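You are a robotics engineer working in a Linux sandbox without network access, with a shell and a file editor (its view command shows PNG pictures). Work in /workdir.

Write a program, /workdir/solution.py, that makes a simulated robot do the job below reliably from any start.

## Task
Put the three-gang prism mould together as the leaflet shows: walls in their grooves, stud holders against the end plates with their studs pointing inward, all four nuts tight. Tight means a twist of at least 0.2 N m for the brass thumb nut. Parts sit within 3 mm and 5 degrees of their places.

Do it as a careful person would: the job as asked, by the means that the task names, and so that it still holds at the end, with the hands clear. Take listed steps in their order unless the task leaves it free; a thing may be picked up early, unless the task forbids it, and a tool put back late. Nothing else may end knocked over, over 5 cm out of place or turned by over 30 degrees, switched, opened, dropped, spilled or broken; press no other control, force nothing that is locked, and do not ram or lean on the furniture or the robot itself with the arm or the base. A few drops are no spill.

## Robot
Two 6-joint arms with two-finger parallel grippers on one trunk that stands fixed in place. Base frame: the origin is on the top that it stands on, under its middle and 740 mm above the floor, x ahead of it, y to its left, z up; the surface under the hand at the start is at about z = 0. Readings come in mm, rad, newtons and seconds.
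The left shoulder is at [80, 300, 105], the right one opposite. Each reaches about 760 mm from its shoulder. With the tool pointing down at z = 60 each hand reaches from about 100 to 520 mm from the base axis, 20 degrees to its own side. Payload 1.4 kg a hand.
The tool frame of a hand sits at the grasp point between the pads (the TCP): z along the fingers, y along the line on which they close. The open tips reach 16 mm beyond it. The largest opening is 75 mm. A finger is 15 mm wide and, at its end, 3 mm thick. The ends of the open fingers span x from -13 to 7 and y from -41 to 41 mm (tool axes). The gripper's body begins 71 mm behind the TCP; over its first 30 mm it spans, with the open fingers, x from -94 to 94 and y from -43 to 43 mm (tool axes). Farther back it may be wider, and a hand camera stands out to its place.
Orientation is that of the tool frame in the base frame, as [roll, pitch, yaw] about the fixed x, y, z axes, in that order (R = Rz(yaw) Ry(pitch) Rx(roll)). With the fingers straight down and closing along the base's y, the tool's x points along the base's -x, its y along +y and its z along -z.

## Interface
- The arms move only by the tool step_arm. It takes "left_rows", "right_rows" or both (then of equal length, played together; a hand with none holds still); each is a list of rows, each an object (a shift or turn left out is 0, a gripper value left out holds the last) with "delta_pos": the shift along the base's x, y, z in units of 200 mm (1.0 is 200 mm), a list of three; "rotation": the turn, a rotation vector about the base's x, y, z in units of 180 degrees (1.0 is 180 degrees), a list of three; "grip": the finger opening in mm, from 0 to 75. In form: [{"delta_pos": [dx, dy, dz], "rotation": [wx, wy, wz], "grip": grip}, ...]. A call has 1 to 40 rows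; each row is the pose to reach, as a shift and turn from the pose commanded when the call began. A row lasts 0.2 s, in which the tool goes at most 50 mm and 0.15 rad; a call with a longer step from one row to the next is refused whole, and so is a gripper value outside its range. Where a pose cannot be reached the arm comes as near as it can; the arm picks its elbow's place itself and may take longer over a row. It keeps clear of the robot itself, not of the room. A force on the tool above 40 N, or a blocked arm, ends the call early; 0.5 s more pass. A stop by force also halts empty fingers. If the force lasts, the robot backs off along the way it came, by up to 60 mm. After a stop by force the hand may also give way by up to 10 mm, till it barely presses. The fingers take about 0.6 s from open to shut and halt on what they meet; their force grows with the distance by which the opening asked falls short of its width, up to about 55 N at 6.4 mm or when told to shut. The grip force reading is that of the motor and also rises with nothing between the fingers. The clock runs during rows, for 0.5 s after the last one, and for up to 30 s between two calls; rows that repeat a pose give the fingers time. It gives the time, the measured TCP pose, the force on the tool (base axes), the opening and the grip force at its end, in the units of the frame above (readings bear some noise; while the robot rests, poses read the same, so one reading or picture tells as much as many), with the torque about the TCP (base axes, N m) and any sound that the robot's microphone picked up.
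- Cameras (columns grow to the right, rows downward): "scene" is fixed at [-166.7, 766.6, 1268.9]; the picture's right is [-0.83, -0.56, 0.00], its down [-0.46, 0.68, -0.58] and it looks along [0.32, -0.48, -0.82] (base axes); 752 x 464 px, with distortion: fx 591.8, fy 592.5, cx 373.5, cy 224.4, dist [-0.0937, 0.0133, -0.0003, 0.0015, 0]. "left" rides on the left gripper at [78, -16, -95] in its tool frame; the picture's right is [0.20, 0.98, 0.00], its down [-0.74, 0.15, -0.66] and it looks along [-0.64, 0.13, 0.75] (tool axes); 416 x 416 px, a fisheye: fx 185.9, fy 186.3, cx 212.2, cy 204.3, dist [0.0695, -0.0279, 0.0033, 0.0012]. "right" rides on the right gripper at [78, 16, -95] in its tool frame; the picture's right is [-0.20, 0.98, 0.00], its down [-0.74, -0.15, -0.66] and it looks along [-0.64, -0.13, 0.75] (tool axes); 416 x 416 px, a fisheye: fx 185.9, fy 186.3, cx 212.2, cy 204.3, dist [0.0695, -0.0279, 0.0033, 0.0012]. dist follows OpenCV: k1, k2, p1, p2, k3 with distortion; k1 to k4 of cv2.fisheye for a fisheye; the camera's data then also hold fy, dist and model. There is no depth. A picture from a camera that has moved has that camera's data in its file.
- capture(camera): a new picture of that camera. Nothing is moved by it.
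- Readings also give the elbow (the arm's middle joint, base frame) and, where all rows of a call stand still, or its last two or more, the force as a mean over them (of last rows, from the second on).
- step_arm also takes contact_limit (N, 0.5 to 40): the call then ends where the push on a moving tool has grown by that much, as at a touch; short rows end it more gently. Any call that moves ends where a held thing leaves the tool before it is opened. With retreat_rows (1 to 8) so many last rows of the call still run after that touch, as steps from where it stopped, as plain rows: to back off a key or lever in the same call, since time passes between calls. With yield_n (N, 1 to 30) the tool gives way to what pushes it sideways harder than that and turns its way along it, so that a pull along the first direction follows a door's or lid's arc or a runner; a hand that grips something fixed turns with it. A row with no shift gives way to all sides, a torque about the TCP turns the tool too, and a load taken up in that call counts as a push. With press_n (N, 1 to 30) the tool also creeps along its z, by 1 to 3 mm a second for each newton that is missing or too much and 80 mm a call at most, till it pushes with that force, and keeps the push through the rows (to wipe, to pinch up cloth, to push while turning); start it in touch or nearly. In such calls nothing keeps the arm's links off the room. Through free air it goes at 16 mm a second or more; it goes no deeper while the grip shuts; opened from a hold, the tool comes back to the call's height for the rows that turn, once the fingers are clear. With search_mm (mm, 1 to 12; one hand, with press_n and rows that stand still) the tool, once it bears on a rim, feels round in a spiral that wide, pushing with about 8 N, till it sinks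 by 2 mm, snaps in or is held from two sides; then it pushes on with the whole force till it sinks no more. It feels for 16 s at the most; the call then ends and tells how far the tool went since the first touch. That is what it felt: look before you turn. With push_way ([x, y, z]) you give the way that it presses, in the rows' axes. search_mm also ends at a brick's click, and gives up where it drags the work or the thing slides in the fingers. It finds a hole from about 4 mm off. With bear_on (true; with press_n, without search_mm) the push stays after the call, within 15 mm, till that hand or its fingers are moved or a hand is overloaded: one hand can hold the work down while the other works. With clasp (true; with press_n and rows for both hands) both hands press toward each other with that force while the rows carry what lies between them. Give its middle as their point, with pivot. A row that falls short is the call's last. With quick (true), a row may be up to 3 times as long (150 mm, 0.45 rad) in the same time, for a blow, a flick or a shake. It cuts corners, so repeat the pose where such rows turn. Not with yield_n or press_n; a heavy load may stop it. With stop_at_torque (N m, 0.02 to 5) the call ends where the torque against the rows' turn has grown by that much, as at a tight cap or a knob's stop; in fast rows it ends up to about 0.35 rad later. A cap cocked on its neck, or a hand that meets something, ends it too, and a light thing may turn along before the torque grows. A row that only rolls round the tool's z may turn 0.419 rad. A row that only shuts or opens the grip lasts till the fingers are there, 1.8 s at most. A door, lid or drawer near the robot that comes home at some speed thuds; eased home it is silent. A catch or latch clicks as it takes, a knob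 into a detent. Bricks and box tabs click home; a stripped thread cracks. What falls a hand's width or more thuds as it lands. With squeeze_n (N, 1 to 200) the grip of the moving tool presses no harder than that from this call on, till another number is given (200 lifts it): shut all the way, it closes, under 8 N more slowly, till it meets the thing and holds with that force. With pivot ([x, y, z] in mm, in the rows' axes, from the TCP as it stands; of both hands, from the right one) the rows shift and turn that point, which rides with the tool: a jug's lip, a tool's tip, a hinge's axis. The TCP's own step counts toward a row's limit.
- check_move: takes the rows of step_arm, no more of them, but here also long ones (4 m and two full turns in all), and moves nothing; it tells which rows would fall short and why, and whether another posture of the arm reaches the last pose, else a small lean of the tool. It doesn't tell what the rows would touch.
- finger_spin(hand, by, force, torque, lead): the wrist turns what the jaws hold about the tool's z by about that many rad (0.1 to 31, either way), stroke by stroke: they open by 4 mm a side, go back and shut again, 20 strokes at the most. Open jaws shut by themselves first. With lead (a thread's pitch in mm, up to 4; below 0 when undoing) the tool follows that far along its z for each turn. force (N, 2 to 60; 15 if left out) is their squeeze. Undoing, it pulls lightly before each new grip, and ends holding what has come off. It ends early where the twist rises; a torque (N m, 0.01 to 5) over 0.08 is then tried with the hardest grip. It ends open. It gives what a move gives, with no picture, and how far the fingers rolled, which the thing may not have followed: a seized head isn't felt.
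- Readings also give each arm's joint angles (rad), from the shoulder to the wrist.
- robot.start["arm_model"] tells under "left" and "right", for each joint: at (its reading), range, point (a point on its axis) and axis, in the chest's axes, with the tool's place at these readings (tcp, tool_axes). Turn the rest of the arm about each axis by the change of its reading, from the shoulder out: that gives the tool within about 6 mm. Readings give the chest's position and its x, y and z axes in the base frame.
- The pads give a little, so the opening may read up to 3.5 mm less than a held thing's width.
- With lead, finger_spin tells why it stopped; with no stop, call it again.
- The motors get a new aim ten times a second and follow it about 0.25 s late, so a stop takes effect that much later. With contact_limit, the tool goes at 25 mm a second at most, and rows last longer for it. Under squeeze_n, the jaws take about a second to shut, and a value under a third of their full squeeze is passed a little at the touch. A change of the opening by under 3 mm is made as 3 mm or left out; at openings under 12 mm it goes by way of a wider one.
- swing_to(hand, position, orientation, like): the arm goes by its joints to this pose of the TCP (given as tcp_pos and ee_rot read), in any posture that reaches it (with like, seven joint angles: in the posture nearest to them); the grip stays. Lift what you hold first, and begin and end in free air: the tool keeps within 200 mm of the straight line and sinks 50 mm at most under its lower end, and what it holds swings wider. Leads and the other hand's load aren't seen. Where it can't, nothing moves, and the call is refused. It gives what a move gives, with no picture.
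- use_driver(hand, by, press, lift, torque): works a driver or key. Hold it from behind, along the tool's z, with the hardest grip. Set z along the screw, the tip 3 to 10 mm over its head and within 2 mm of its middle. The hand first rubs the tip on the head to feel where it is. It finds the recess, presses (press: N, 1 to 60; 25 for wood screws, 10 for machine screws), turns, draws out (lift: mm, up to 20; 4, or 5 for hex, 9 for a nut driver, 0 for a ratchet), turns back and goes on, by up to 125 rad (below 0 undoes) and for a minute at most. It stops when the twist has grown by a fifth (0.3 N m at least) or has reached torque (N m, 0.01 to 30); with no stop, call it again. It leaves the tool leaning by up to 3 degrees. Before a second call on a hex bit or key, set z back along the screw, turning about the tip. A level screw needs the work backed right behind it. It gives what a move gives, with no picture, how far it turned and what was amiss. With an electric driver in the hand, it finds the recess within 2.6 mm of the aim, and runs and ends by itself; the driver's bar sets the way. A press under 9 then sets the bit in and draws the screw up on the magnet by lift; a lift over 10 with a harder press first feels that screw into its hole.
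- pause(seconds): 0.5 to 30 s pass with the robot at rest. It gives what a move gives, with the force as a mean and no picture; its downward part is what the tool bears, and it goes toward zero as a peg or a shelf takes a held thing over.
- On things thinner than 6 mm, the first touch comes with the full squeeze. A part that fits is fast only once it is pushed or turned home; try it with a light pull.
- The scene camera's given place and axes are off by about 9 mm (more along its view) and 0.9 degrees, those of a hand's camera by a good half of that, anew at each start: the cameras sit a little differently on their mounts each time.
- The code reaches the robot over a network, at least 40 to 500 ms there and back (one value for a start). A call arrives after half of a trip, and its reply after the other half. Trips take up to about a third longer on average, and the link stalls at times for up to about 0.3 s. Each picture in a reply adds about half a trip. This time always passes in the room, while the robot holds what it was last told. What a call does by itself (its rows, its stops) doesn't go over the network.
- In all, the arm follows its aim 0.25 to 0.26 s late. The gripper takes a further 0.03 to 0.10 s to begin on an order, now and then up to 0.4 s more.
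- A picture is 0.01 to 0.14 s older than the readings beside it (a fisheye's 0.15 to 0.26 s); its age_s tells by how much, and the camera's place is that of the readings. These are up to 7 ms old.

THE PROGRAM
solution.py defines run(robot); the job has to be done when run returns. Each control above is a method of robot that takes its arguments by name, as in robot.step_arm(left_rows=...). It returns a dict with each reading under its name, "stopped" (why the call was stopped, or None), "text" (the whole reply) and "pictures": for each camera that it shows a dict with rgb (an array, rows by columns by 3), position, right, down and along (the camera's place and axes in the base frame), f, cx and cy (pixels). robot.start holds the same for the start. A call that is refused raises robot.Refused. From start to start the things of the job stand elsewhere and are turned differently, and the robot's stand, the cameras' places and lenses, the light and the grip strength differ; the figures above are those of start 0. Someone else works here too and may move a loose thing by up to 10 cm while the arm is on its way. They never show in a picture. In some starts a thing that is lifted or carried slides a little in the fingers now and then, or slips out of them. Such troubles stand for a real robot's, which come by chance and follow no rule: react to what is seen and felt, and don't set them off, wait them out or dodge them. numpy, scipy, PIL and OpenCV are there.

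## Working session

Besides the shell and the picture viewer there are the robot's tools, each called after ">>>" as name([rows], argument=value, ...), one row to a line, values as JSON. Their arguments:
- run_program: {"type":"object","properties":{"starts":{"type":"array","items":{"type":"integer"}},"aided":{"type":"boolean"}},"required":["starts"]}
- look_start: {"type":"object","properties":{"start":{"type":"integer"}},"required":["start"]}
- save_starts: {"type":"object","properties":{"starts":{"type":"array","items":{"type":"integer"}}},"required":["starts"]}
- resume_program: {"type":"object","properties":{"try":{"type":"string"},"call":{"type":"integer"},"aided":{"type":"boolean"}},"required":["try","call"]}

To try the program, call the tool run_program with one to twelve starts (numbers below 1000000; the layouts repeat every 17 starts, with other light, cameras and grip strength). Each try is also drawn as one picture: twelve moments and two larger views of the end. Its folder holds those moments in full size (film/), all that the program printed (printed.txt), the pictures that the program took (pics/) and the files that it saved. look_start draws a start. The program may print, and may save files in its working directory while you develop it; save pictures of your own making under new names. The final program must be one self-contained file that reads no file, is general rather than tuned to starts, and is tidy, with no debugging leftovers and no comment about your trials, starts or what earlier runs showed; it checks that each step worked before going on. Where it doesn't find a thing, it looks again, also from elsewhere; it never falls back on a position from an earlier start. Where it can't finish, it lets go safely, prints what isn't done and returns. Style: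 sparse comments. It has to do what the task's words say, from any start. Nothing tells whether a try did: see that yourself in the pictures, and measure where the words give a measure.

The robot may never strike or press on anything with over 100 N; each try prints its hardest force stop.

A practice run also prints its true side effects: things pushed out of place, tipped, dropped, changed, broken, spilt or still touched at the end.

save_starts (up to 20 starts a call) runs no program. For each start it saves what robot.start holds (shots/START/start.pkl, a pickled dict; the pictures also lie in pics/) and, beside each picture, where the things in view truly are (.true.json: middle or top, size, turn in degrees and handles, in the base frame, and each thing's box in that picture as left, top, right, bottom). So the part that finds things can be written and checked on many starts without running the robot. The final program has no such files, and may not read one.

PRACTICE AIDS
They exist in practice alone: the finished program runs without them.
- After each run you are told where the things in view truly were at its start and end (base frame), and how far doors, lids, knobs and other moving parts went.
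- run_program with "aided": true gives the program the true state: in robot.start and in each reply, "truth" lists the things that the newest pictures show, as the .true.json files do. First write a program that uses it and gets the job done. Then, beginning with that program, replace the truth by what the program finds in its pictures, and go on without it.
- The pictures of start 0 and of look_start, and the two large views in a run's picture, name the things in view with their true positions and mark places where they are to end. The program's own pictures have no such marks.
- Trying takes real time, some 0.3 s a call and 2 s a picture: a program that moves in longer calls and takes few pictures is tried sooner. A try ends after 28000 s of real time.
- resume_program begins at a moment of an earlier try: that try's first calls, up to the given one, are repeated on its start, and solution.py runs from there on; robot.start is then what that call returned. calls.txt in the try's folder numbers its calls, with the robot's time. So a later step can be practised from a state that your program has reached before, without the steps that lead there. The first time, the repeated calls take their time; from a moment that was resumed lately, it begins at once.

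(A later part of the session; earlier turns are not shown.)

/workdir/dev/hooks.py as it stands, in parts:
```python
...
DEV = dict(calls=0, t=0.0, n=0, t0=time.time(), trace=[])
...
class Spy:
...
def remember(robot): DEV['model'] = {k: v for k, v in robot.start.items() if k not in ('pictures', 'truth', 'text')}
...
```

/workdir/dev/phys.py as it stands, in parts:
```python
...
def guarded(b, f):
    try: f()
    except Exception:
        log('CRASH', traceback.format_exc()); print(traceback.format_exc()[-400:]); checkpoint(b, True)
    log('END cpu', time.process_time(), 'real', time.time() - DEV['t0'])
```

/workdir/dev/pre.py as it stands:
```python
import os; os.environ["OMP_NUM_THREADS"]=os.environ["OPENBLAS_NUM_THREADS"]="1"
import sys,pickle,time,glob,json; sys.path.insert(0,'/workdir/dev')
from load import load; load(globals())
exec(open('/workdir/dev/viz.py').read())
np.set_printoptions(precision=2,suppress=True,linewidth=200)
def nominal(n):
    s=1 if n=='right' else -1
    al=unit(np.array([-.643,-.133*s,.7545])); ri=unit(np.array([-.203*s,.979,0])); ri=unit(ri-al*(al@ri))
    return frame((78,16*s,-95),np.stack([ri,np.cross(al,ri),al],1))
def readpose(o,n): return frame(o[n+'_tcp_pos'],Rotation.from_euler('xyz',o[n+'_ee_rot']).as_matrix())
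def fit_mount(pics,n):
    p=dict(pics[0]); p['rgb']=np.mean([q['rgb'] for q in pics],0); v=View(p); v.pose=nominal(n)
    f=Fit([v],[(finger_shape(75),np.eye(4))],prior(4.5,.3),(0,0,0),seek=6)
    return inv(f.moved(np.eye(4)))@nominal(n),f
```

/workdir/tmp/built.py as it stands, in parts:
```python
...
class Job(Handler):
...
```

```bash
cd /workdir; cat src/h_job.py; cat src/e_plan.py
```

```text
# ---------------------------------------------------------------- the job

# Torques at the hand (N m); both leave a margin over the nuts' 0.2 N m for the friction of the joints.
TIGHT, FIRM = 0.45, 0.35
# A holder as it is first let go in its bay, in the frame of its seat.
LOOSE_HOLDER = frame((0, 13.5, 0))


class Stuck(Exception):
    """The job cannot go on."""


class Job(Handler):
    def place(self, arm, goal, grasp):
        """Puts the held part into its seat, given in the base plate's frame."""
        part = arm.part
        if part.kind == "nut":
            self.start_thread(arm, goal)
            return
        base, d = self.insert(arm, goal)
        if part.kind == "holder":
            self.draw_home(arm, part, grasp, self.stand(arm, goal, base, d))
        else:
            self.let_go(arm, self.base.pose @ goal, goal)
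            self.inspect(arm, part, base)

    def inspect(self, arm, part, base):
        """Checks by a look that a part that has been let go lies in its seat."""
        view = self.look(arm)
        base = self.sight_mould(arm, view, base, without=part)
        T, others = base @ part.seat, [(p.shape, base @ inv(self.base.pose) @ p.pose) for p in self.mould() if p is not part]
        fit = Fit([view], [(part.shape, T)], prior(1, 0.5), apply(T, middle_of(part.kind)), others)
        show("inspect", view, fit)  # dbg
        log("INSPECT", part.kind, fit.nudge[:3], fit.nudge[3:] / DEG, fit.support, fit.seen)  # dbg
        if fit.seen > 20 and fit.support < 0.55 or np.linalg.norm(fit.nudge[:3]) > 5:
            self.lose(part)
            raise Trouble("the %s does not lie in its seat" % KINDS[part.kind].name)

    def audit(self):
        """Looks down on the mould: whether it has moved, how things lie that fell into it, and which holders are astray."""
        holders = [part for part in self.mould() if part.kind == "holder" and part.fast]
        marks = [(x, y, 40) for x in (-92, -50, 50, 92) for y in (-72, -30, 30, 72)]
        for attempt in range(5):
            arms = sorted(self.arms, key=lambda arm: np.linalg.norm(self.base.pose[:3, 3] - arm.chain.point[0]) + 100 * arm.parked)
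            arm = next((arm for arm in arms if arm.part), arms[attempt % 2])
            view = self.overlook(arm, apply(self.base.pose, marks), (230, 330) if attempt % 3 else (160, 220))
            if not view:
                continue
            try:
                seen = self.sight_mould(arm, view, proof=0.6)
            except Trouble:
                continue
            view.pose = self.base.pose @ inv(seen) @ view.pose
            for part in [part for part in self.parts if self.sunk(part)]:
                self.review(view, apply(part.pose, middle_of(part.kind)), part)
            for holder in holders[:]:
                astray = self.astray(view, holder)
                if astray is not None:
                    holder.fast = not astray
                    holders.remove(holder)
            if not holders or arm.part or attempt > 2:
                return
        raise Trouble("the mould is not to be made out from above")

    # ------------------------------------------------------------ stud holders

    def astray(self, view, holder):
        """Whether a view from over the mould shows a holder fallen over or off its end plate; None if it does not tell."""
        T, others = self.base.pose @ holder.seat, self.scenery(holder)
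        back = apply(T @ ON_STUD, [(x, y, z) for x in (-12, -6, 0, 6, 12) for y, z in ((2, 39.5), (-2, 39.5), (-4.5, 36), (-4.5, 32))])
        beyond = back + 60 * unit(back - view.pose[:3, 3])
        back = back[~hidden(beyond, view.pose[:3, 3], [(BARE_HOLDER, T @ frame((0, 3, 0)))]) & view.shows(view.pixels(back), view.open)]
        fallen = share(view, "brass", back, others, None) if len(back) > 5 else None
        if fallen is None:
            return None
        fit = Fit([view], [(holder.shape, T)], np.kron(np.eye(2), T[:3, :3]) @ prior((0.5, 3, 0.3), (0, 0, 1)), T[:3, 3], others, seek=4)
        show("holder", view, fit)  # dbg
        log("AUDIT", holder.seat[:2, 3], fallen, len(back), fit.nudge[:3] @ T[:3, :3], fit.support, fit.seen)  # dbg
        return fallen > 0.4 or fit.support > 0.6 and fit.nudge[:3] @ T[:3, 1] > 2.2

    def stand(self, arm, goal, base, d):
        """Lets go of a holder in its bay, far enough from the end plate for the finger between them to touch neither."""
        for _ in range(2):
            if abs(d[0]) < 2.5:
                break
            self.reach(arm, base @ shifted(goal, Z * (d[2] + 1)) @ inv(arm.held), tries=2)
            base, d = self.offset(arm, goal, base, 0.5)
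        log("STAND", d[:3], d[3:] / DEG, d[:3] @ goal[:3, 1])  # dbg
        self.let_go(arm, self.base.pose @ goal, goal @ inv(LOOSE_HOLDER), 10 + np.clip(d[:3] @ goal[:3, 1], -3, 2), 20)
        return base

    def backing(self, holder):
        """The width of a holder with its end plate, or of the clamp bar that lies over both."""
        return 30 if self.occupant("bar", seats("bar")[int(holder.seat[0, 3] < 0)]) else 22

    def pinch(self, arm, holder, aims, openings):
        """Grips a holder with its end plate, slowly, as a jolt would topple its neighbours, and notes whether they met."""
        width = self.backing(holder)
        arm.play(aims, width + np.array(openings), squeeze_n=200)
        arm.grip(width + np.array([6, 3, 0, -3, -6]))
        log("PINCH", arm.width, arm.force)  # dbg
        show("pinched", self.look(arm))  # dbg
        if -2 < arm.width - width < 0.8:
            holder.pose, holder.fast = self.base.pose @ holder.seat, True
        arm.grip(max(arm.width, width) + 14)
        self.lift(arm, 42)

    def draw_home(self, arm, holder, grasp, base):
        """Draws a holder that stands in its bay against the end plate."""
        tool = holder.seat @ frame((0, 3 - self.backing(holder) / 2, -2.5)) @ grasp
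        self.reach(arm, shifted(base @ tool, 42 * Z), tries=1)
        arm.grip(68)
        base = self.sight_mould(arm, self.look(arm), base)
        self.reach(arm, base @ tool, within=1.5)
        self.pinch(arm, holder, [arm.aim] * 6, (30, 24, 18, 15, 12, 9))

    def set_up(self, holder):
        """Raises a holder that may have fallen over, with a finger that follows the arc of its upper edge, and draws it home."""
        width, (sweeps, costs) = self.backing(holder), bay_grasps(19)
        start, middle = [holder.seat @ frame((0, y, 0)) @ sweeps for y in (37 - width, 3 - width / 2)]
        costs = costs + [hold_costs(arm, self.base.pose @ [start, middle], self.obstacles(holder), 52, 75).sum(0) for arm in self.arms]
        a, g = np.unravel_index(np.argmin(costs + self.setbacks * self.rng.random(costs.shape)), costs.shape)
        log("SET UP", holder.seat[:2, 3], costs.min(1))  # dbg
        if costs[a, g] == np.inf or self.setbacks > 3:
            self.lose(holder)
            raise Trouble("a stud holder cannot be set against its end plate")
        arm, start, middle = self.arms[a], start[g], middle[g]
        arm.grip(75)
        self.travel(arm, arm.hover(shifted(self.base.pose @ start, 54 * Z), 6))
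        base = self.sight_mould(arm, self.look(arm), without=holder)
        self.reach(arm, shifted(base @ start, 36 * Z), tries=2)
        base = self.sight_mould(arm, self.look(arm), base, without=holder)
        self.reach(arm, base @ start, 50)
        self.reach(arm, shifted(base @ middle, 2 * Z), 25, tries=2)
        openings = np.arange(72 - width, 8, -3)
        path = np.array([arm.posture(shifted(base @ middle, Z * rise)) for rise in np.sqrt(39 ** 2 - (openings / 2) ** 2) - 28])
        self.pinch(arm, holder, arm.aim_for(path) + 0.9 * arm.drag(path) * np.sign(path[-1] - path[0]), openings)
        if not holder.fast:
            raise Trouble("a stud holder does not sit against its end plate")

    # ------------------------------------------------------------ nuts

    def arc(self, arm, nut, tool, axis, span):
        """Commands that screw the tool clockwise about an upright axis, as far as there is room, and the lead that friction asks for."""
        turns = np.linspace(0, span, int(span / 0.36) + 2)
        tools = np.array([shifted(turned(tool, axis, -Z * turn), -Z * turn / (2 * np.pi)) for turn in turns])
        path, room = arm.solve(tools)
        free = (room > 0.06) & (room_for(hand_balls(arm.name, 26), tools, self.obstacles(nut, *self.mould())) > 0)
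        path = path[:max(2, np.argmin(np.r_[free[1:], False]) + 1)]
        return path, 0.8 * FRICTION * np.sign(np.gradient(path, axis=0))

    def start_thread(self, arm, seat):
        """Sets the held nut on its stud and turns it until a light pull shows that the thread has caught."""
        nut, depth = arm.part, KINDS["nut"].depth
        for attempt in range(4):
            base, d = self.line_up(arm, seat, depth)
            self.wiggle(arm, 2.5, 2)
            base, d = self.offset(arm, seat, base)
            log("RESULT nut", attempt, d[:3], d[3:] / DEG)  # dbg
            if d[2] < 1.5:
                self.lift(arm, 26 - d[2], 50)
                raise Trouble("a thumb nut is upside down")
            if np.linalg.norm(d[:2]) < 3 and d[2] < depth + 1 + attempt and np.abs(d[3:5]).max() < 5 * DEG:
                path, lead = self.arc(arm, nut, shifted(arm.pose(), -1.3 * Z), apply(arm.pose() @ arm.held, middle_of("nut")), 3.1)
                arm.play(np.vstack([path + lead, path[-1]]), quick=True)
                low, rest = arm.pose()[2, 3], arm.aim
                up = arm.solve(shifted(arm.pose(), 6 * Z))[0]
                arm.play([up + FRICTION * np.sign(up - arm.q)] * 2)
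                log("PULL", arm.pose()[2, 3] - low, arm.force, len(path))  # dbg
                if arm.pose()[2, 3] - low < 3:
                    arm.play([rest] * 2)
                    self.let_go(arm, self.base.pose @ seat, seat, 16)
                    return
            self.lift(arm, 18, 50)
        raise Trouble("a thumb nut does not catch its thread")

    def nut_height(self, arm, nut, base):
        """The base plate as the arm sees it, and how far a nut on its stud is over the clamp bar."""
        view = self.look(arm)
        base = self.sight_mould(arm, view, base, without=nut)
        T = shifted(base @ nut.seat, 3 * Z)
        fit = Fit([view], [(nut.shape, T)], prior((0.3, 0.3, 3), 0), T[:3, 3], seek=4)
        show("nut", view, fit)  # dbg
        log("nut height", fit.nudge[:3] + (0, 0, 3), fit.support, fit.seen)  # dbg
        if fit.support < 0.45:
            self.lose(nut)
            raise Trouble("a thumb nut is not on its stud")
        return base, fit.nudge[2] + 3

    def twist(self, arm, axis):
        """The torque (N m) that the hand meets about an upright axis."""
        return arm.reply[arm.name + "_torque"][2] + np.cross(arm.pose()[:3, 3] - axis, arm.force)[2] / 1000

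    def snug(self, arm, axis):
        """Turns a nut in small steps with a hard grip; True if it takes the wanted torque."""
        arm.grip(0)
        tool, aim, angle, twists = arm.pose(), arm.aim - arm.q, 0.0, [0.0]
        while angle < 0.5 and twists[-1] < TIGHT:
            angle += 0.04 + 0.06 * ramp(twists[-1], 0.35, 0.1)
            arm.play([arm.solve(turned(tool, axis, -Z * angle))[0] + aim] * 2)
            twists.append(self.twist(arm, axis))
        log("SNUG", angle, np.array(twists), gap(tool, arm.pose())[5], arm.force, arm.width, arm.reply[arm.name + "_grasp_force"])  # dbg
        return max(twists) > FIRM and sorted(twists)[-2] > 0.7 * FIRM

    def tighten(self, nut, down=False):
        """Runs a nut down stroke by stroke, unless it is down, and makes it tight."""
        K = KINDS["nut"]
        spans, starts = self.strokes(nut, nut.pose)
        worth = np.where(spans < 0.5, -np.inf, spans - K.costs + self.setbacks * self.rng.random(spans.shape))
        a, g = np.unravel_index(np.argmax(worth), spans.shape)
        arm, span, tool = self.arms[a], spans[a, g], inv(self.base.pose) @ starts[a, g] @ K.grasps[g]
        log("TIGHTEN", arm.name, span, K.grasps[g][:3, 2])  # dbg
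        if span < 0.5:
            raise Trouble("a thumb nut is out of reach")
        arm.grip(44, 20)
        self.travel(arm, arm.hover(shifted(self.base.pose @ tool, 28 * Z), 8))
        base, height = self.nut_height(arm, nut, None)
        for stroke in range(int(60 / span) + 4):
            if stroke % 5 == 0 or down:
                self.reach(arm, shifted(base @ tool, Z * max(height, 0)), tries=2)
                base, height = self.nut_height(arm, nut, base)
            axis, start = (base @ nut.seat)[:3, 3], shifted(base @ tool, Z * max(height, 0))
            if down and height < 2.5:
                self.reach(arm, start, tries=2)
                nut.fast = self.snug(arm, axis)
                arm.grip(44, 20)
                if nut.fast:
                    self.lift(arm, 36)
                    return
                self.reach(arm, start, 200, tries=1)
            path, lead = self.arc(arm, nut, start, axis, span)
            arm.play(arm.aim, 0)
            if not 22 < arm.width < 27:
                raise Trouble("the fingers missed a thumb nut")
            down = not arm.play(np.vstack([(path + lead)[1:], (path + lead)[-1]]), quick=True, stop_at_torque=0.15)
            log("STROKE", stroke, down, height, self.twist(arm, axis), arm.force, arm.width, len(path))  # dbg
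            done = np.argmin(np.abs(path - arm.q).sum(1))
            arm.play(np.vstack([arm.aim, arm.aim, (path - lead)[done::-1]]), 44, quick=True)
            height -= span / (2 * np.pi) * done / (len(path) - 1)
        raise Trouble("a thumb nut does not get tight")

    # ------------------------------------------------------------ the order of work, and what is done about troubles

    def occupant(self, kind, seat):
        return next((p for p in self.parts if p.kind == kind and p.seat is not None and
                     np.linalg.norm(apply(p.seat, middle_of(kind)) - apply(seat, middle_of(kind))) < 5), None)

    def filled(self, kind, seat):
        part = self.occupant(kind, seat)
        return part is not None and (part.fast or kind not in ("holder", "nut"))

    def carry(self, part, arm, g, goal, final):
        K = KINDS[part.kind]
        goal = inv(self.base.pose) @ goal if final else goal
        self.pick(arm, part, K.grasps[g], K.widths[g])
        if arm.part and final:
            self.place(arm, goal, K.grasps[g])
        elif arm.part:
            self.set_down(arm, goal)

    def advance(self, kind, seat, down=False):
        """Makes one move towards filling a seat."""
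        part = self.occupant(kind, seat)
        if part:
            return self.tighten(part, down) if kind == "nut" else self.set_up(part)
        seat = seat @ LOOSE_HOLDER if kind == "holder" else seat
        for attempt in range(3):
            if attempt:
                self.parts, self.ghosts = [p for p in self.parts if p.kind not in KINDS or p.seat is not None], []
< truncated lines 272-319 >
...min(unders)], unders.min()
        spot = self.best_spot(arm.part, rest, [(0, arm, shifted(grasp, under * rest[2, :3]), arm.width + 10)])[1]
        if spot is None:
            raise Trouble("there is no place to put the %s down" % KINDS[arm.part.kind].name)
        self.set_down(arm, spot)

    def clear_hands(self):
        """Gets both hands clear and empty, with a look at the mould if one of them was near it."""
        for arm in [arm for arm in self.arms if not arm.parked]:
            near = np.linalg.norm((arm.pose() - self.base.pose)[:2, 3]) < 200
            self.rise(arm)
            if near and self.upset:
                self.upset = False
                self.audit()
            if arm.part:
                self.put_away(arm)

    def persist(self, step, done, tries):
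        """Repeats a step until it is done, getting clear after each trouble."""
        trouble, self.setbacks = Trouble("a step does not come to an end"), 0
        for _ in range(tries):
            if done():
                return
            try:
                if self.upset and self.top:
                    self.clear_hands()
                    if self.hints:
                        self.search()
                self.upset = False
                step()
            except Trouble as caught:
                trouble, self.upset, self.setbacks = caught, True, self.setbacks + 1
                log("TROUBLE", caught)  # dbg
            checkpoint(self) if self.top else 0  # dbg
        if not done():
            raise Stuck(trouble)

    def prepare(self):
        self.fold_up()
        self.get_bearings()
        self.survey(self.views[:])
        for part in self.parts:
            part.doubtful &= part.pose[2, 2] < 0.99

    def fill(self, kind):
        for seat in seats(kind):
            self.persist(lambda: self.advance(kind, seat), lambda: self.filled(kind, seat), 16)

    def check_holders(self):
        """Looks the holders over and sets them right, until all are seen in their places."""
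        for _ in range(4):
            looks = []
            self.persist(lambda: looks.append(self.audit()), lambda: looks, 3)
            if all(self.filled("holder", seat) for seat in seats("holder")):
                return
            self.fill("holder")

    def assemble(self):
        for kind in KINDS:
            self.fill(kind)
            if kind in ("holder", "bar"):
                self.check_holders()
        # Drawing down one end of a bar may ease the nut at its other end.
        for seat in seats("nut")[::2]:
            self.occupant("nut", seat).fast = False
            self.persist(lambda: self.advance("nut", seat, True), lambda: self.filled("nut", seat), 6)
        self.check_holders()

    def withdraw(self):
        """Leaves both hands empty and clear of the work."""
        for _ in range(3):
            try:
                if self.top:
                    self.clear_hands()
                for arm in sorted(self.arms, key=lambda arm: arm.parked):
                    self.park(arm)
                return
            except Trouble:
                continue
        for arm in self.arms:
            if arm.part:
                for _ in range(2):
                    arm.press([arm.aim] * 30, 3)
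                self.let_go(arm, arm.pose() @ arm.held)

    def work(self):
        try:
            self.persist(self.prepare, lambda: self.top and not self.unseen, 3)
            self.assemble()
        except Stuck as reason:
            print("The mould is not finished: %s." % reason)
            for kind in KINDS:
                count = sum(not self.filled(kind, seat) for seat in seats(kind))
                if count:
                    print("Not in place%s: %d x %s" % (" and tight" * (kind == "nut"), count, KINDS[kind].name))
        else:
            print("The mould is put together and its four nuts are tight.")
        try:
            self.withdraw()
        except Trouble as trouble:
            print("The hands are not clear: %s." % trouble)


def run(robot):
    Job(robot).work()


# ---------------------------------------------------------------- room to move, grasps

def hand_balls(name, opening):
    """Centres and radii of balls that cover the hand, in the tool's frame."""
    levels = [(16.5, -5, 2.3), (11, -10, 3.3), (5, -16, 4.4), (-3, -23, 5.8), (-11, -30, 7.3), (-20, -38, 11), (-30, -46, 15),
              (-40, -55, 19), (-50, -64, 23)]
    finger = [(x, t, z) for z, far, thick in levels for x in np.linspace(far, 6.4, int((6.4 - far) / 7) + 2) for t in (0, thick)]
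    balls = [np.c_[finger_points(finger, side, opening), np.zeros(len(finger))] for side in (-1, 1)]
    y = camera_mount(name)[1, 3]
    body = [(x, y, z, 10) for x, z in ((-56, -53), (-68, -53.5), (-82, -58)) for y in range(-30, 31, 12)]
    body += [(x, y, -74, 18) for x in (-82, -60, -38, -14) for y in (-33, -11, 11, 33)]
    body += [(80, y, -100, 28), (50, 0.7 * y, -115, 18), (20, 0.4 * y, -125, 18)]
    body += [(-44, 0, -110, 42), (-44, 0, -155, 42), (-44, 0, -205, 62)]
    return np.vstack(balls + [body])


def part_balls(kind, radius):
    """Balls of this radius over a part's boxes."""
    grids = [np.stack(np.meshgrid(*[np.linspace(a, b, int((b - a) / 13) + 2) for a, b in box.T]), -1).reshape(-1, 3)
             for box in SHAPES[kind].boxes]
    points = np.vstack(grids)
    return np.c_[points, np.full(len(points), radius)]


def clearance(centres, radii, obstacles, floor=True):
    """For each set of balls in a batch, the least distance (up to 30 mm) to the table and the obstacles."""
    least = np.minimum((centres[..., 2] - radii).min(-1), 30) if floor else np.full(centres.shape[:-2], 30.0)
    flat, radii = centres.reshape(-1, 3), np.broadcast_to(radii, centres.shape[:-1]).ravel()
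    owner = np.repeat(np.arange(least.size), centres.shape[-2])
    least = np.array(least).ravel()
    low, high = flat.min(0) - 95, flat.max(0) + 95
    for boxes, T in obstacles:
        corners = apply(T, boxes.mean((0, 1))) + np.outer((-1, 1), np.abs(T[:3, :3]) @ np.ptp(boxes, axis=(0, 1)))
        if (corners[0] > high).any() or (corners[1] < low).any():
            continue
        local = apply(inv(T), flat)
        outside = np.maximum(boxes[:, 0].min(0) - local, local - boxes[:, 1].max(0)).max(1)
        near = np.flatnonzero(outside - radii < least[owner])
        d = np.maximum(boxes[:, 0] - local[near, None], local[near, None] - boxes[:, 1])
        distance = np.linalg.norm(np.maximum(d, 0), axis=-1) + np.minimum(d.max(-1), 0)
        np.minimum.at(least, owner[near], distance.min(1) - radii[near])
    return least.reshape(centres.shape[:-2])


def room_for(balls, poses, obstacles, floor=True):
    return clearance(apply(poses, balls[:, :3]), balls[:, 3], obstacles, floor)


def grasps(eye, tips, tilts, shifts=(0,), yaws=(0,)):
    """Tool poses that close along an upright part's y, with the fingertips at these heights and the camera above eye, and their costs."""
    corners = finger_points(FINGER_OUTLINE[1:4] + [(6.4, 0, 16.4)], 1, 0)
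    poses, costs = [], []
    for tip, yaw, tilt, shift in product(tips, yaws, tilts, shifts):
        R = rot(Y * tilt * DEG) @ DOWN
        pad = R @ (0, 0, 6 if tip < 15 else 11)
        poses.append(frame(turn=Z * yaw * DEG) @ frame((shift - pad[0], 0, tip - (corners @ R.T)[:, 2].min()), R))
        costs.append((tilt / 20) ** 2 + abs(shift) / 8 + (tip - tips[0]) / 6)
    sighted = apply(np.array(poses), camera_mount("left")[:3, 3])[:, 2] > eye
    return np.array(poses)[sighted], np.array(costs)[sighted]


def laid(kind, turn):
    """A part's pose when it is turned by so many degrees from upright and rests with its middle over the origin."""
    R = rot(turn * DEG)
    return frame(-Z * ((corners_of(kind) - middle_of(kind)) @ R[2]).min(), R) @ frame(-middle_of(kind))


ON_BACK = laid("holder", 90 * X)
ON_STUD = frame((0, 4, 0), -48 * DEG * X) @ frame((0, -4, 0))
# The ways in which a part that has fallen over is put down on its way back to upright, stage by stage, the last stage first.
# A nut may be let go 12 degrees short of upright or of its rim, and then tips the rest of the way.
STAGES = dict({kind: [[laid(kind, 90 * Y)]] for kind in ("end", "wall", "bar")}, holder=[[ON_BACK, ON_STUD]],
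              nut=[[laid("nut", turn * Y) for turn in turns] for turns in ((12, -12), (90, -90, 102, -102), (180,))])
# How far the hand keeps back from a part that stands on end, before and after it holds it.
BACK = 50


def on_end(kind, pose):
    return np.ptp(corners_of(kind) @ pose[2, :3]) > 150


def long_grasps(kind, rolls, gap, *layout):
    """Grasps of a long part that lies rolled by these angles, which leave at least this gap between it and the hand's body."""
    poses, costs = grasps(*layout)
    poses, costs = np.concatenate([inv(laid(kind, roll * X)) @ poses for roll in rolls]), np.tile(costs, len(rolls))
    body = hand_balls("left", 0)
    clear = room_for(body[body[:, 3] > 0], poses, [(SHAPES[kind].boxes, np.eye(4))], False) > gap
    return poses[clear], costs[clear]


def bay_grasps(tip):
    """Grasps of a holder by its faces, with the fingers midway between the walls of a bay."""
    poses, costs = grasps(75, (tip,), TILTS, yaws=(0, 180))
    corners = finger_points(FINGER_OUTLINE, 1, 0)
    outline = apply(poses, np.linspace(corners[:-1], corners[1:], 30).reshape(-1, 3))
    across = np.ma.masked_where(outline[..., 2] > HEIGHT + 2.5, outline[..., 0])
    poses[:, 0, 3] -= (across.min(1) + across.max(1)) / 2
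    narrow = np.array(across.max(1) - across.min(1) < 31 + (29 - tip) / 4)
    return poses[narrow], costs[narrow]


def stud_grasps():
    """Grasps of a holder that lies on its back."""
    poses, costs = grasps(0, (10.5, 16), (-48, -26, -20, 0, 20, 26, 44), yaws=(90, 270))
    poses = inv(ON_BACK) @ poses
    return poses[poses[:, 2, 2] < 0.01], costs[poses[:, 2, 2] < 0.01]


def round_grasps():
    """Grasps across a nut's body from all round."""
    poses = [frame(NUT_BODY, rot(Y * pitch * DEG) @ DOWN) @ frame(-depth * Z) for depth in (10, 14) for pitch in range(0, 360, 6)]
    return np.array(poses), np.repeat((0, 3), 60)


def upturned_grasps(*layout):
    """Grasps of a nut that lies upside down."""
    poses, costs = grasps(*layout)
    return inv(laid("nut", 180 * Y)) @ poses, costs


class Kind:
    """How a kind of part is handled: its name, its mass (kg), how deep it goes into its seat, the turns (degrees) that leave it
    looking the same, and sets of grasps with their widths: first those that seat it, then those that only fetch it."""

    def __init__(self, name, mass, depth, turns, *holds):
        self.name, self.mass, self.depth = name, mass, depth
        self.turns = np.array([np.eye(3)] + [rot(v * DEG) for v in turns])
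        columns = [(poses, costs, np.full(len(costs), width), np.full(len(costs), i == 0)) for i, (width, poses, costs) in enumerate(holds)]
        self.grasps, self.costs, self.widths, self.seating = map(np.concatenate, zip(*columns))
        self.costs = np.where(self.seating, self.costs, 6 + self.costs / 2)


TILTS = range(-42, 43, 6)
FLIPS = (180 * X, 180 * Y, 180 * Z)
STANDING = (76, (12, 21), TILTS, (0, -9, 9, -18, 18))
FALLEN = (46, (2.5,), range(-24, 25, 6), (0, -8, 8), (0, 180))
KINDS = dict(
    end=Kind("end plate", 0.70, 58, [180 * Y],
             (14, *long_grasps("end", [0], 1.5, *STANDING, (0, 180))),
             (40, *long_grasps("end", (90, -90), 10, *FALLEN))),
    wall=Kind("wall", 0.57, 40, FLIPS,
              (10, *long_grasps("wall", [0], 1.5, *STANDING)),
              (40, *long_grasps("wall", [90], 10, *FALLEN))),
    holder=Kind("stud holder", 0.11, 40, (90 * Y, 180 * Y, 270 * Y),
                (8, *bay_grasps(29)),
                (6, *stud_grasps()),
                (8, *grasps(0, (27,), (-48, 18, 24, 30, 36, 42), (0, -6, 6), (0, 180))),
                (39, *grasps(0, (20, 26), range(-36, 49, 12), (0, 4), (90, 270))),
                (39, *grasps(0, (20, 26), (-54, -66, -78), (-8,), (90, 270)))),
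    bar=Kind("clamp bar", 0.40, 18, FLIPS,
             (30, *grasps(*FALLEN[:4])),
             (10, *long_grasps("bar", [90], 10, 46, (8,), *FALLEN[2:]))),
    nut=Kind("thumb nut", 0.07, 8, [a * Z for a in range(10, 360, 10)],
             (26, *grasps(30, (4,), range(-48, 49, 6))),
             (26, *grasps(30, (10.5,), range(-36, -5, 6), (0, 3, 6))),
             (26, *round_grasps()),
             (26, *upturned_grasps(0, (2.3,), range(-42, 37, 6))),
             (16, *upturned_grasps(30, (11.5,), range(-36, -5, 6), (0, 3, 6)))))
# Grasps anywhere along a long part, which do for dragging it.
TOWS = {kind: long_grasps(kind, [0], 1.5, 30, tips, range(-60, 61, 6), (0, -40, 40, -60, 60, -76, 76), (0, 180))
        for kind, tips in dict(end=(14, 24), wall=(14, 24), bar=(2.5,)).items()}


def twins(kind, pose):
    """The poses that look the same as this one and stand as nearly upright as any of them."""
    poses = np.array([pose @ frame(middle_of(kind), R) @ frame(-middle_of(kind)) for R in KINDS[kind].turns])
    return poses[poses[:, 2, 2] > poses[:, 2, 2].max() - 0.1]


def off_table(kind, rest):
    """Which grasps keep the hand off the table while the part lies in this way."""
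    return room_for(hand_balls("left", 30), rest @ KINDS[kind].grasps, []) > 1.2


def seats(kind):
    """The places of a kind of part, in the base plate's frame."""
    if kind == "end":
        return [flat_pose(s * STUD_X, 0, PLATE, s * np.pi / 2) for s in (1, -1)]
    if kind == "wall":
        return [flat_pose(0, y, PLATE, 0) for y in GROOVES]
    if kind == "holder":
        return [flat_pose(s * (STUD_X - 11), y, PLATE, s * np.pi / 2) for s in (1, -1) for y in BAYS]
    if kind == "bar":
        return [flat_pose(s * STUD_X, 0, PLATE + HEIGHT, np.pi / 2) for s in (1, -1)]
    return [flat_pose(x, y, PLATE + HEIGHT + BAR, 0) for x in (STUD_X, -STUD_X) for y in (STUD_Y, -STUD_Y)]


def hold_costs(arm, tools, obstacles, lift, opening, strain=5, tall=False):
    """How awkward each of these tool poses is, also when lifted or drawn back from a tall part; infinite where it cannot be taken."""
    stack = np.stack([tools, shifted(tools, Z * lift)] + [shifted(tools @ frame(-BACK * Z), 12 * Z)] * bool(tall))
    q, room = arm.solve(stack)
    costs = np.where(room.min(0) > 0.05, 0.1 / np.maximum(room.min(0), 0.05), np.inf) + 4 * ramp(-arm.side * q[0, ..., 0], 1.1, 1.45)
    costs += strain * arm.stretched(q).max(0)
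    opening = np.broadcast_to(opening, costs.shape)
    for width in np.unique(opening) if obstacles is not None else ():
        good = np.isfinite(costs) & (opening == width)
        if good.any():
            clear = room_for(hand_balls(arm.name, width), stack[:, good], obstacles + arm.keep_out).min(0)
            clear = np.minimum(clear, arm.elbow_room(q[2 if tall else 0, good]) + 6)
            costs[good] += np.where(clear > 1.2, (100 if tall else 3) / np.maximum(clear, 1.2), np.inf)
    return costs
```

```bash
cd /workdir; cat dev/full.sh; cat dev/phys.py; ls runs/057_start114; cat runs/057_start114/printed.txt | head -50; sed -n 120,200p runs/057_start114/calls.txt | cut -c1-160
```

```text
#!/bin/bash
cat > /workdir/solution.py <<EOF
exec(open('/workdir/dev/phys.py').read())
def run(robot):
    remember(robot); b = Job(Spy(robot))
    guarded(b, b.work)
EOF
exec(open('/workdir/dev/pre.py').read())
exec(open('/workdir/dev/hooks.py').read())
import traceback
def guarded(b, f):
    try: f()
    except Exception:
        log('CRASH', traceback.format_exc()); print(traceback.format_exc()[-400:]); checkpoint(b, True)
    log('END cpu', time.process_time(), 'real', time.time() - DEV['t0'])
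calls.txt
film
film.png
pics
printed.txt
solution.py
The mould is put together and its four nuts are tight.
120 279.2 s step_arm
121 282.4 s step_arm
122 283.4 s step_arm
123 283.5 s capture
124 284.7 s step_arm
125 284.8 s capture
126 286.7 s step_arm
127 286.8 s capture
128 287.9 s step_arm
129 290.1 s step_arm
130 290.1 s capture
131 291.7 s step_arm
132 297.1 s step_arm
133 298.7 s step_arm
134 298.8 s capture
135 300.0 s step_arm
136 301.0 s step_arm
137 303.4 s step_arm
138 304.1 s swing_to
139 305.1 s step_arm
140 307.1 s step_arm
141 308.3 s step_arm
142 313.7 s step_arm
143 318.4 s step_arm
144 318.4 s capture
145 320.3 s step_arm
146 320.4 s capture
147 322.3 s step_arm
148 323.3 s step_arm
149 323.4 s capture
150 324.5 s step_arm
151 326.5 s step_arm
152 326.5 s capture
153 328.1 s step_arm
154 332.4 s step_arm
155 332.5 s capture
156 334.6 s step_arm
157 334.7 s capture
158 336.9 s step_arm
159 336.9 s capture
160 345.1 s step_arm
161 345.9 s swing_to
162 345.9 s capture
163 347.1 s step_arm
164 349.1 s step_arm
165 349.1 s capture
166 350.6 s step_arm
167 351.4 s step_arm
168 354.8 s step_arm
169 355.8 s step_arm
170 355.9 s capture
171 357.1 s step_arm
172 357.1 s capture
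173 358.8 s step_arm
174 359.8 s step_arm
175 359.9 s capture
176 361.0 s step_arm
177 363.6 s step_arm
178 363.7 s capture
179 365.5 s step_arm
180 368.5 s step_arm
181 370.1 s step_arm
182 370.1 s capture
183 372.3 s step_arm
184 372.4 s capture
185 374.8 s step_arm
186 374.8 s capture
187 378.1 s step_arm
188 379.1 s step_arm
189 381.0 s step_arm
190 384.8 s step_arm
191 385.8 s step_arm
192 385.9 s capture
193 387.5 s step_arm
194 391.3 s step_arm
195 393.1 s step_arm
196 393.2 s capture
197 394.3 s step_arm
198 395.3 s step_arm
199 397.7 s step_arm
200 398.5 s swing_to
```

```bash
cd /workdir; sed -n 265,325p src/h_job.py; cat dev/hooks.py; cat dev/pre.py
```

```text
        part = self.occupant(kind, seat)
        if part:
            return self.tighten(part, down) if kind == "nut" else self.set_up(part)
        seat = seat @ LOOSE_HOLDER if kind == "holder" else seat
        for attempt in range(3):
            if attempt:
                self.parts, self.ghosts = [p for p in self.parts if p.kind not in KINDS or p.seat is not None], []
                self.survey([])
            for nut in [p for p in self.parts if p.kind == kind and p.doubtful]:
                self.examine(nut)
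            if self.hints:
                return self.search()
            if any(self.sunk(p) for p in self.parts if p.kind == kind):
                self.audit()
            move = self.plan(kind, seat)
            tow = not move and self.plan_tow(kind)
            if move or tow:
                break
        else:
            raise Stuck("there is no %s in sight that can be brought to its place" % KINDS[kind].name)
        if tow:
            self.tow(*tow)
        else:
            self.carry(*move)
        if self.hints:
            self.search()

    def rise(self, arm):
        """Lifts a hand out of wherever it is, and leaves behind a part that is held fast there."""
        if arm.part and arm.width < 3:
            arm.part.pose = arm.pose() @ arm.held
            self.lose(arm.part)
            arm.take(None, None)
        if not arm.part and arm.opening < arm.width - 3:
            arm.grip(arm.width + 10)
        if arm.part:
            part, start = arm.part, arm.pose()
            T = inv(self.base.pose) @ start @ arm.held
            seat = min(seats(part.kind), key=lambda seat: np.linalg.norm((seat - T)[:3, 3]))
            if part.kind == "nut" and np.linalg.norm((seat - T)[:2, 3]) < 8 and T[2, 3] < STUD_TOP + 3:
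                self.let_go(arm, self.base.pose @ seat, seat, 16)
            else:
                self.lift(arm, 15, 30)
                if arm.pose()[2, 3] < start[2, 3] + 4:
                    self.reach(arm, start, tries=1)
                    self.let_go(arm, start @ arm.held)
                    self.lose(part)
        low = apply(arm.pose(), self.balls(arm)[:, :3])[:, 2].min()
        self.lift(arm, max((85 if self.floor(arm.pose()[None, :2, 3])[0] >= PLATE else 55) - low, 5), 50)

    def put_away(self, arm):
        """Stands down what a hand holds."""
        rests, grasp = np.concatenate([[np.eye(4)], *STAGES[arm.part.kind]]), inv(arm.held)
        unders = np.maximum(2 - room_for(hand_balls(arm.name, arm.width + 10), rests @ grasp, []), 0)
        rest, under = rests[np.argmin(unders)], unders.min()
        spot = self.best_spot(arm.part, rest, [(0, arm, shifted(grasp, under * rest[2, :3]), arm.width + 10)])[1]
        if spot is None:
            raise Trouble("there is no place to put the %s down" % KINDS[arm.part.kind].name)
        self.set_down(arm, spot)

    def clear_hands(self):
# development hooks: logging, annotated pictures, checkpoints
import os, pickle, time, re
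cv2.setNumThreads(1)
np.set_printoptions(precision=2, suppress=True, linewidth=200, legacy='1.25')
DEV = dict(calls=0, t=0.0, n=0, t0=time.time(), trace=[])
def fmt(a): return '%.2f' % a if isinstance(a, (float, np.floating)) else str(a)
def log(*a):
    if a[0] == 'TROUBLE':
        DEV['troubles'] = DEV.get('troubles', 0) + 1
        if DEV['troubles'] > DEV.get('patience', 14): raise RuntimeError('too many troubles: %s' % a[1])
    with open('log.txt', 'a') as f: print('[%d %.0fs]' % (DEV['calls'], DEV['t']), *map(fmt, a), file=f)
def pack(view):
    d = {k: v for k, v in vars(view).items() if k not in ('image', 'fields', 'rgb', 'mask', 'clear', 'cache', 'open', 'colours', 'ridges', 'tints')}
    d['rgb'] = cv2.imencode('.png', view.rgb)[1]; d['mask'] = cv2.imencode('.png', view.mask)[1]; d['clear'] = cv2.imencode('.png', view.clear)[1]; d['open'] = cv2.imencode('.png', view.open)[1]; return d
def unpack(d):
    v = View.__new__(View); vars(v).update(d); v.rgb = cv2.imdecode(d['rgb'], 1); v.mask = cv2.imdecode(d['mask'], 0); v.clear = cv2.imdecode(d.get('clear', d['mask']), 0); v.hand = d.get('hand', []); v.open = cv2.imdecode(d.get('open', d['mask']), 0)
    return v
def show(tag, view, *fits, parts=(), **extra):
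    os.makedirs('dbg', exist_ok=True); DEV['n'] += 1
    name = 'dbg/%04d_%s' % (DEV['calls'], tag.replace(' ', '_'))
    while os.path.exists(name + '.jpg'): name += '+'
    im = up(view.rgb, 2)
    for f in fits:
        for k, e in enumerate(f.edges):
            if e.view is view: draw_fit(im, f, 2, k)
    draw_parts(im, view, list(parts), 2)
    label(im, name[4:] + ' ' + ' '.join('%.2f/%d' % (f.support, f.seen) for f in fits))
    cv2.imwrite(name + '.jpg', im, [cv2.IMWRITE_JPEG_QUALITY, 88])
    pickle.dump(dict(view=pack(view), fits=[dict(f.args, nudge=f.nudge) for f in fits], **extra), open(name + '.pkl', 'wb'))
_fit_init = Fit.__init__
def _init(self, views, parts, spread, pivot, others=(), **kw):
    _fit_init(self, views, parts, spread, pivot, others, **kw)
    name = lambda s: next((k for k, v in SHAPES.items() if v is s), None)
    self.args = dict(parts=[(name(s), T) for s, T in parts], spread=spread, pivot=pivot, others=[(name(s), T) for s, T in others], kw=kw)
Fit.__init__ = _init
class Spy:
    def __init__(s, robot): s._r = robot; s.start = robot.start; s.Refused = robot.Refused
    def __getattr__(s, k):
        f = getattr(s._r, k)
        def call(**kw):
            o = f(**kw); DEV['calls'] += 1; DEV['t'] = o.get('t', DEV['t'])
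            if o.get('truth'): DEV['truth'] = o['truth']
            if o.get('stopped'): log('STOPPED', o['stopped'])
            extra = [l for l in o.get('text', '').split('\n') if l and not re.match(r'(t:|left_|right_|chest |left joints|right joints|truth|picture|\[image)', l)]
            if extra and k != 'capture': log('TEXT', ' | '.join(extra)[:600])
            return o
        return call
def checkpoint(job, views=False):
    r = job.robot; job.robot = None
    for a in job.arms: a.robot = None
    import copy
    state = dict(calls=DEV['calls'], arms=[{k: v for k, v in vars(a).items() if k not in ('chain', 'part', 'reply', 'view')} for a in job.arms],
                 holds=[job.parts.index(a.part) if a.part else None for a in job.arms],
                 parts=[{k: v for k, v in vars(p).items() if k != 'shape'} for p in job.parts],
                 model=DEV['model'], views=[pack(v) for v in job.views] if views else [], rest={k: v for k, v in vars(job).items() if k not in ('robot', 'arms', 'parts', 'base', 'leaflet', 'sightings', 'views')})
    os.makedirs('ckpt', exist_ok=True); pickle.dump(state, open('ckpt/%d.pkl' % DEV['calls'], 'wb'))
    job.robot = r
    for a in job.arms: a.robot = r
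    log('CHECKPOINT', DEV['calls'])
def restore(cls, robot, path):
    st = pickle.load(open(path, 'rb')); robot.start = dict(robot.start, **st['model']); DEV['model'] = st['model']
    job = cls(robot); DEV['calls'] = st['calls']; job.unseen = []; vars(job).update(st['rest']); job.views = [unpack(d) for d in st.get('views', [])]
    for d in st['parts']:
        p = Part(d['kind'], d['pose']); vars(p).update(d); job.parts.append(p)
    job.base = [p for p in job.parts if p.kind == 'base'][0]; job.leaflet = [p for p in job.parts if p.kind == 'leaflet'][0]
    for a, d, h in zip(job.arms, st['arms'], st['holds']):
        vars(a).update(d); a.robot = robot; a.view = View(pickle.load(open('/workdir/shots/0/start.pkl', 'rb'))['pictures'][a.name], np.eye(4)); mask_hand(a.view, a.mount, 75); a.part = None if h is None else job.parts[h]; a.fence[2:] = job.fixtures[1:]
    for p in job.parts:
        if hasattr(p, 'tight'): p.fast = p.tight or p.kind == 'holder' and p.seat is not None; del p.tight
    return job
def remember(robot): DEV['model'] = {k: v for k, v in robot.start.items() if k not in ('pictures', 'truth', 'text')}
def truth_world(job, things):
    for k, T, t in truth_parts(things):
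        if k == 'base' and T[1, 0] < 0: T = T @ frame(turn=Z * np.pi)
        job.parts.append(Part(k, T))
    job.base = [p for p in job.parts if p.kind == 'base'][0]
    job.parts.append(Part('leaflet', job.base.pose @ frame((0, -125, 0), Z * np.pi) @ frame(turn=X * 60 * DEG) @ frame((0, 150, 0))))

def resume(cls, robot, run, call):
    b = restore(cls, Spy(robot), '/workdir/runs/%s/ckpt/%d.pkl' % (run, call))
    for a in b.arms: a.note(robot.start)
    return b
def refit(path, k=0, **kw):
    d = pickle.load(open(path, 'rb')); v = unpack(d['view']); f = d['fits'][k]; S = lambda l: [(SHAPES[n], T) for n, T in l]
    return v, Fit([v], S(f['parts']), f['spread'], f['pivot'], S(f['others']), **dict(f['kw'], **kw)), d
def offline(cls, run, call):
    class R: start = pickle.load(open('/workdir/shots/0/start.pkl', 'rb')); Refused = Exception
    globals()['log'] = lambda *a: print(*map(fmt, a))
    return restore(cls, R(), '/workdir/runs/%s/ckpt/%d.pkl' % (run, call))
import os; os.environ["OMP_NUM_THREADS"]=os.environ["OPENBLAS_NUM_THREADS"]="1"
import sys,pickle,time,glob,json; sys.path.insert(0,'/workdir/dev')
from load import load; load(globals())
exec(open('/workdir/dev/viz.py').read())
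np.set_printoptions(precision=2,suppress=True,linewidth=200)
def nominal(n):
    s=1 if n=='right' else -1
    al=unit(np.array([-.643,-.133*s,.7545])); ri=unit(np.array([-.203*s,.979,0])); ri=unit(ri-al*(al@ri))
    return frame((78,16*s,-95),np.stack([ri,np.cross(al,ri),al],1))
def readpose(o,n): return frame(o[n+'_tcp_pos'],Rotation.from_euler('xyz',o[n+'_ee_rot']).as_matrix())
def fit_mount(pics,n):
    p=dict(pics[0]); p['rgb']=np.mean([q['rgb'] for q in pics],0); v=View(p); v.pose=nominal(n)
    f=Fit([v],[(finger_shape(75),np.eye(4))],prior(4.5,.3),(0,0,0),seek=6)
    return inv(f.moved(np.eye(4)))@nominal(n),f
```

```bash
cd /workdir; cp solution.py tmp/final_056.py; cat > solution.py <<'EOF'
exec(open('/workdir/dev/phys.py').read())
class Short(Job):
    def fill(self, kind):
        if kind == "holder" : raise RuntimeError("enough")
        Job.fill(self, kind)
    def advance(self, *a):
        if DEV['t'] > 620: raise RuntimeError("enough")
        return Job.advance(self, *a)
def run(robot):
    remember(robot); b = Short(Spy(robot))
    guarded(b, b.work)
EOF
```

```text
(no output)
```

>>> run_program(starts=[114])

```text
start 114: the program ran to its end; ended at 512 s after 277 calls; force stops 0; side effects: none; picture: runs/058_start114/film.png
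truly, at the start (base frame, mm): studded base plate middle [399.0, -29.0, 34.0], turned -90.0 degrees; grooved end plate middle [263.0, 463.0, 20.0], turned 73.0 degrees; grooved end plate middle [248.0, 401.0, 20.0], turned 91.0 degrees; mould wall middle [221.0, 121.0, 20.0], turned -102.0 degrees; mould wall middle [297.0, 205.0, 20.0], turned -74.0 degrees; mould wall middle [376.0, 207.0, 20.0], turned -81.0 degrees; mould wall middle [491.0, 263.0, 20.0], turned 97.0 degrees; brass stud holder middle [306.0, -194.0, 24.0], turned -5.0 degrees; brass stud holder middle [304.0, -307.0, 28.0], turned -96.0 degrees; brass stud holder middle [297.0, -366.0, 28.0], turned -96.0 degrees; brass stud holder middle [423.0, -205.0, 20.0], turned 149.0 degrees; brass stud holder middle [377.0, -300.0, 28.0], turned 84.0 degrees; brass stud holder middle [415.0, -363.0, 24.0], turned 87.0 degrees; blue clamp bar middle [258.0, -534.0, 5.0], turned -125.0 degrees; blue clamp bar middle [224.0, -288.0, 5.0], turned -176.0 degrees; brass thumb nut middle [77.0, 23.0, 8.0], turned 45.0 degrees
truly, at the end (base frame, mm): studded base plate middle [399.0, -29.0, 34.0], turned -90.0 degrees; grooved end plate middle [400.0, 66.0, 30.0], turned 89.0 degrees; grooved end plate middle [399.0, -125.0, 30.0], turned -90.0 degrees; mould wall middle [425.0, -30.0, 30.0], turned -90.0 degrees; mould wall middle [474.0, -31.0, 30.0], turned -90.0 degrees; mould wall middle [375.0, -30.0, 30.0], turned -90.0 degrees; mould wall middle [324.0, -29.0, 30.0], turned 90.0 degrees; brass stud holder middle [306.0, -194.0, 24.0], turned -5.0 degrees; brass stud holder middle [304.0, -307.0, 28.0], turned -96.0 degrees; brass stud holder middle [297.0, -366.0, 28.0], turned -96.0 degrees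; brass stud holder middle [423.0, -205.0, 20.0], turned 149.0 degrees; brass stud holder middle [377.0, -300.0, 28.0], turned 84.0 degrees; brass stud holder middle [415.0, -363.0, 24.0], turned 87.0 degrees; blue clamp bar middle [258.0, -534.0, 5.0], turned -125.0 degrees; blue clamp bar middle [224.0, -288.0, 5.0], turned -176.0 degrees; brass thumb nut middle [77.0, 23.0, 8.0], turned 45.0 degrees
l last):
  File "<string>", line 5, in guarded
  File "/workdir/src/h_job.py", line 407, in work
    self.assemble()
    ~~~~~~~~~~~~~^^
  File "/workdir/src/h_job.py", line 378, in assemble
    self.fill(kind)
    ~~~~~~~~~^^^^^^
  File "solution.py", line 4, in fill
    if kind == "holder" : raise RuntimeError("enough")
                          ^^^^^^^^^^^^^^^^^^^^^^^^^^^^
RuntimeError: enough
```

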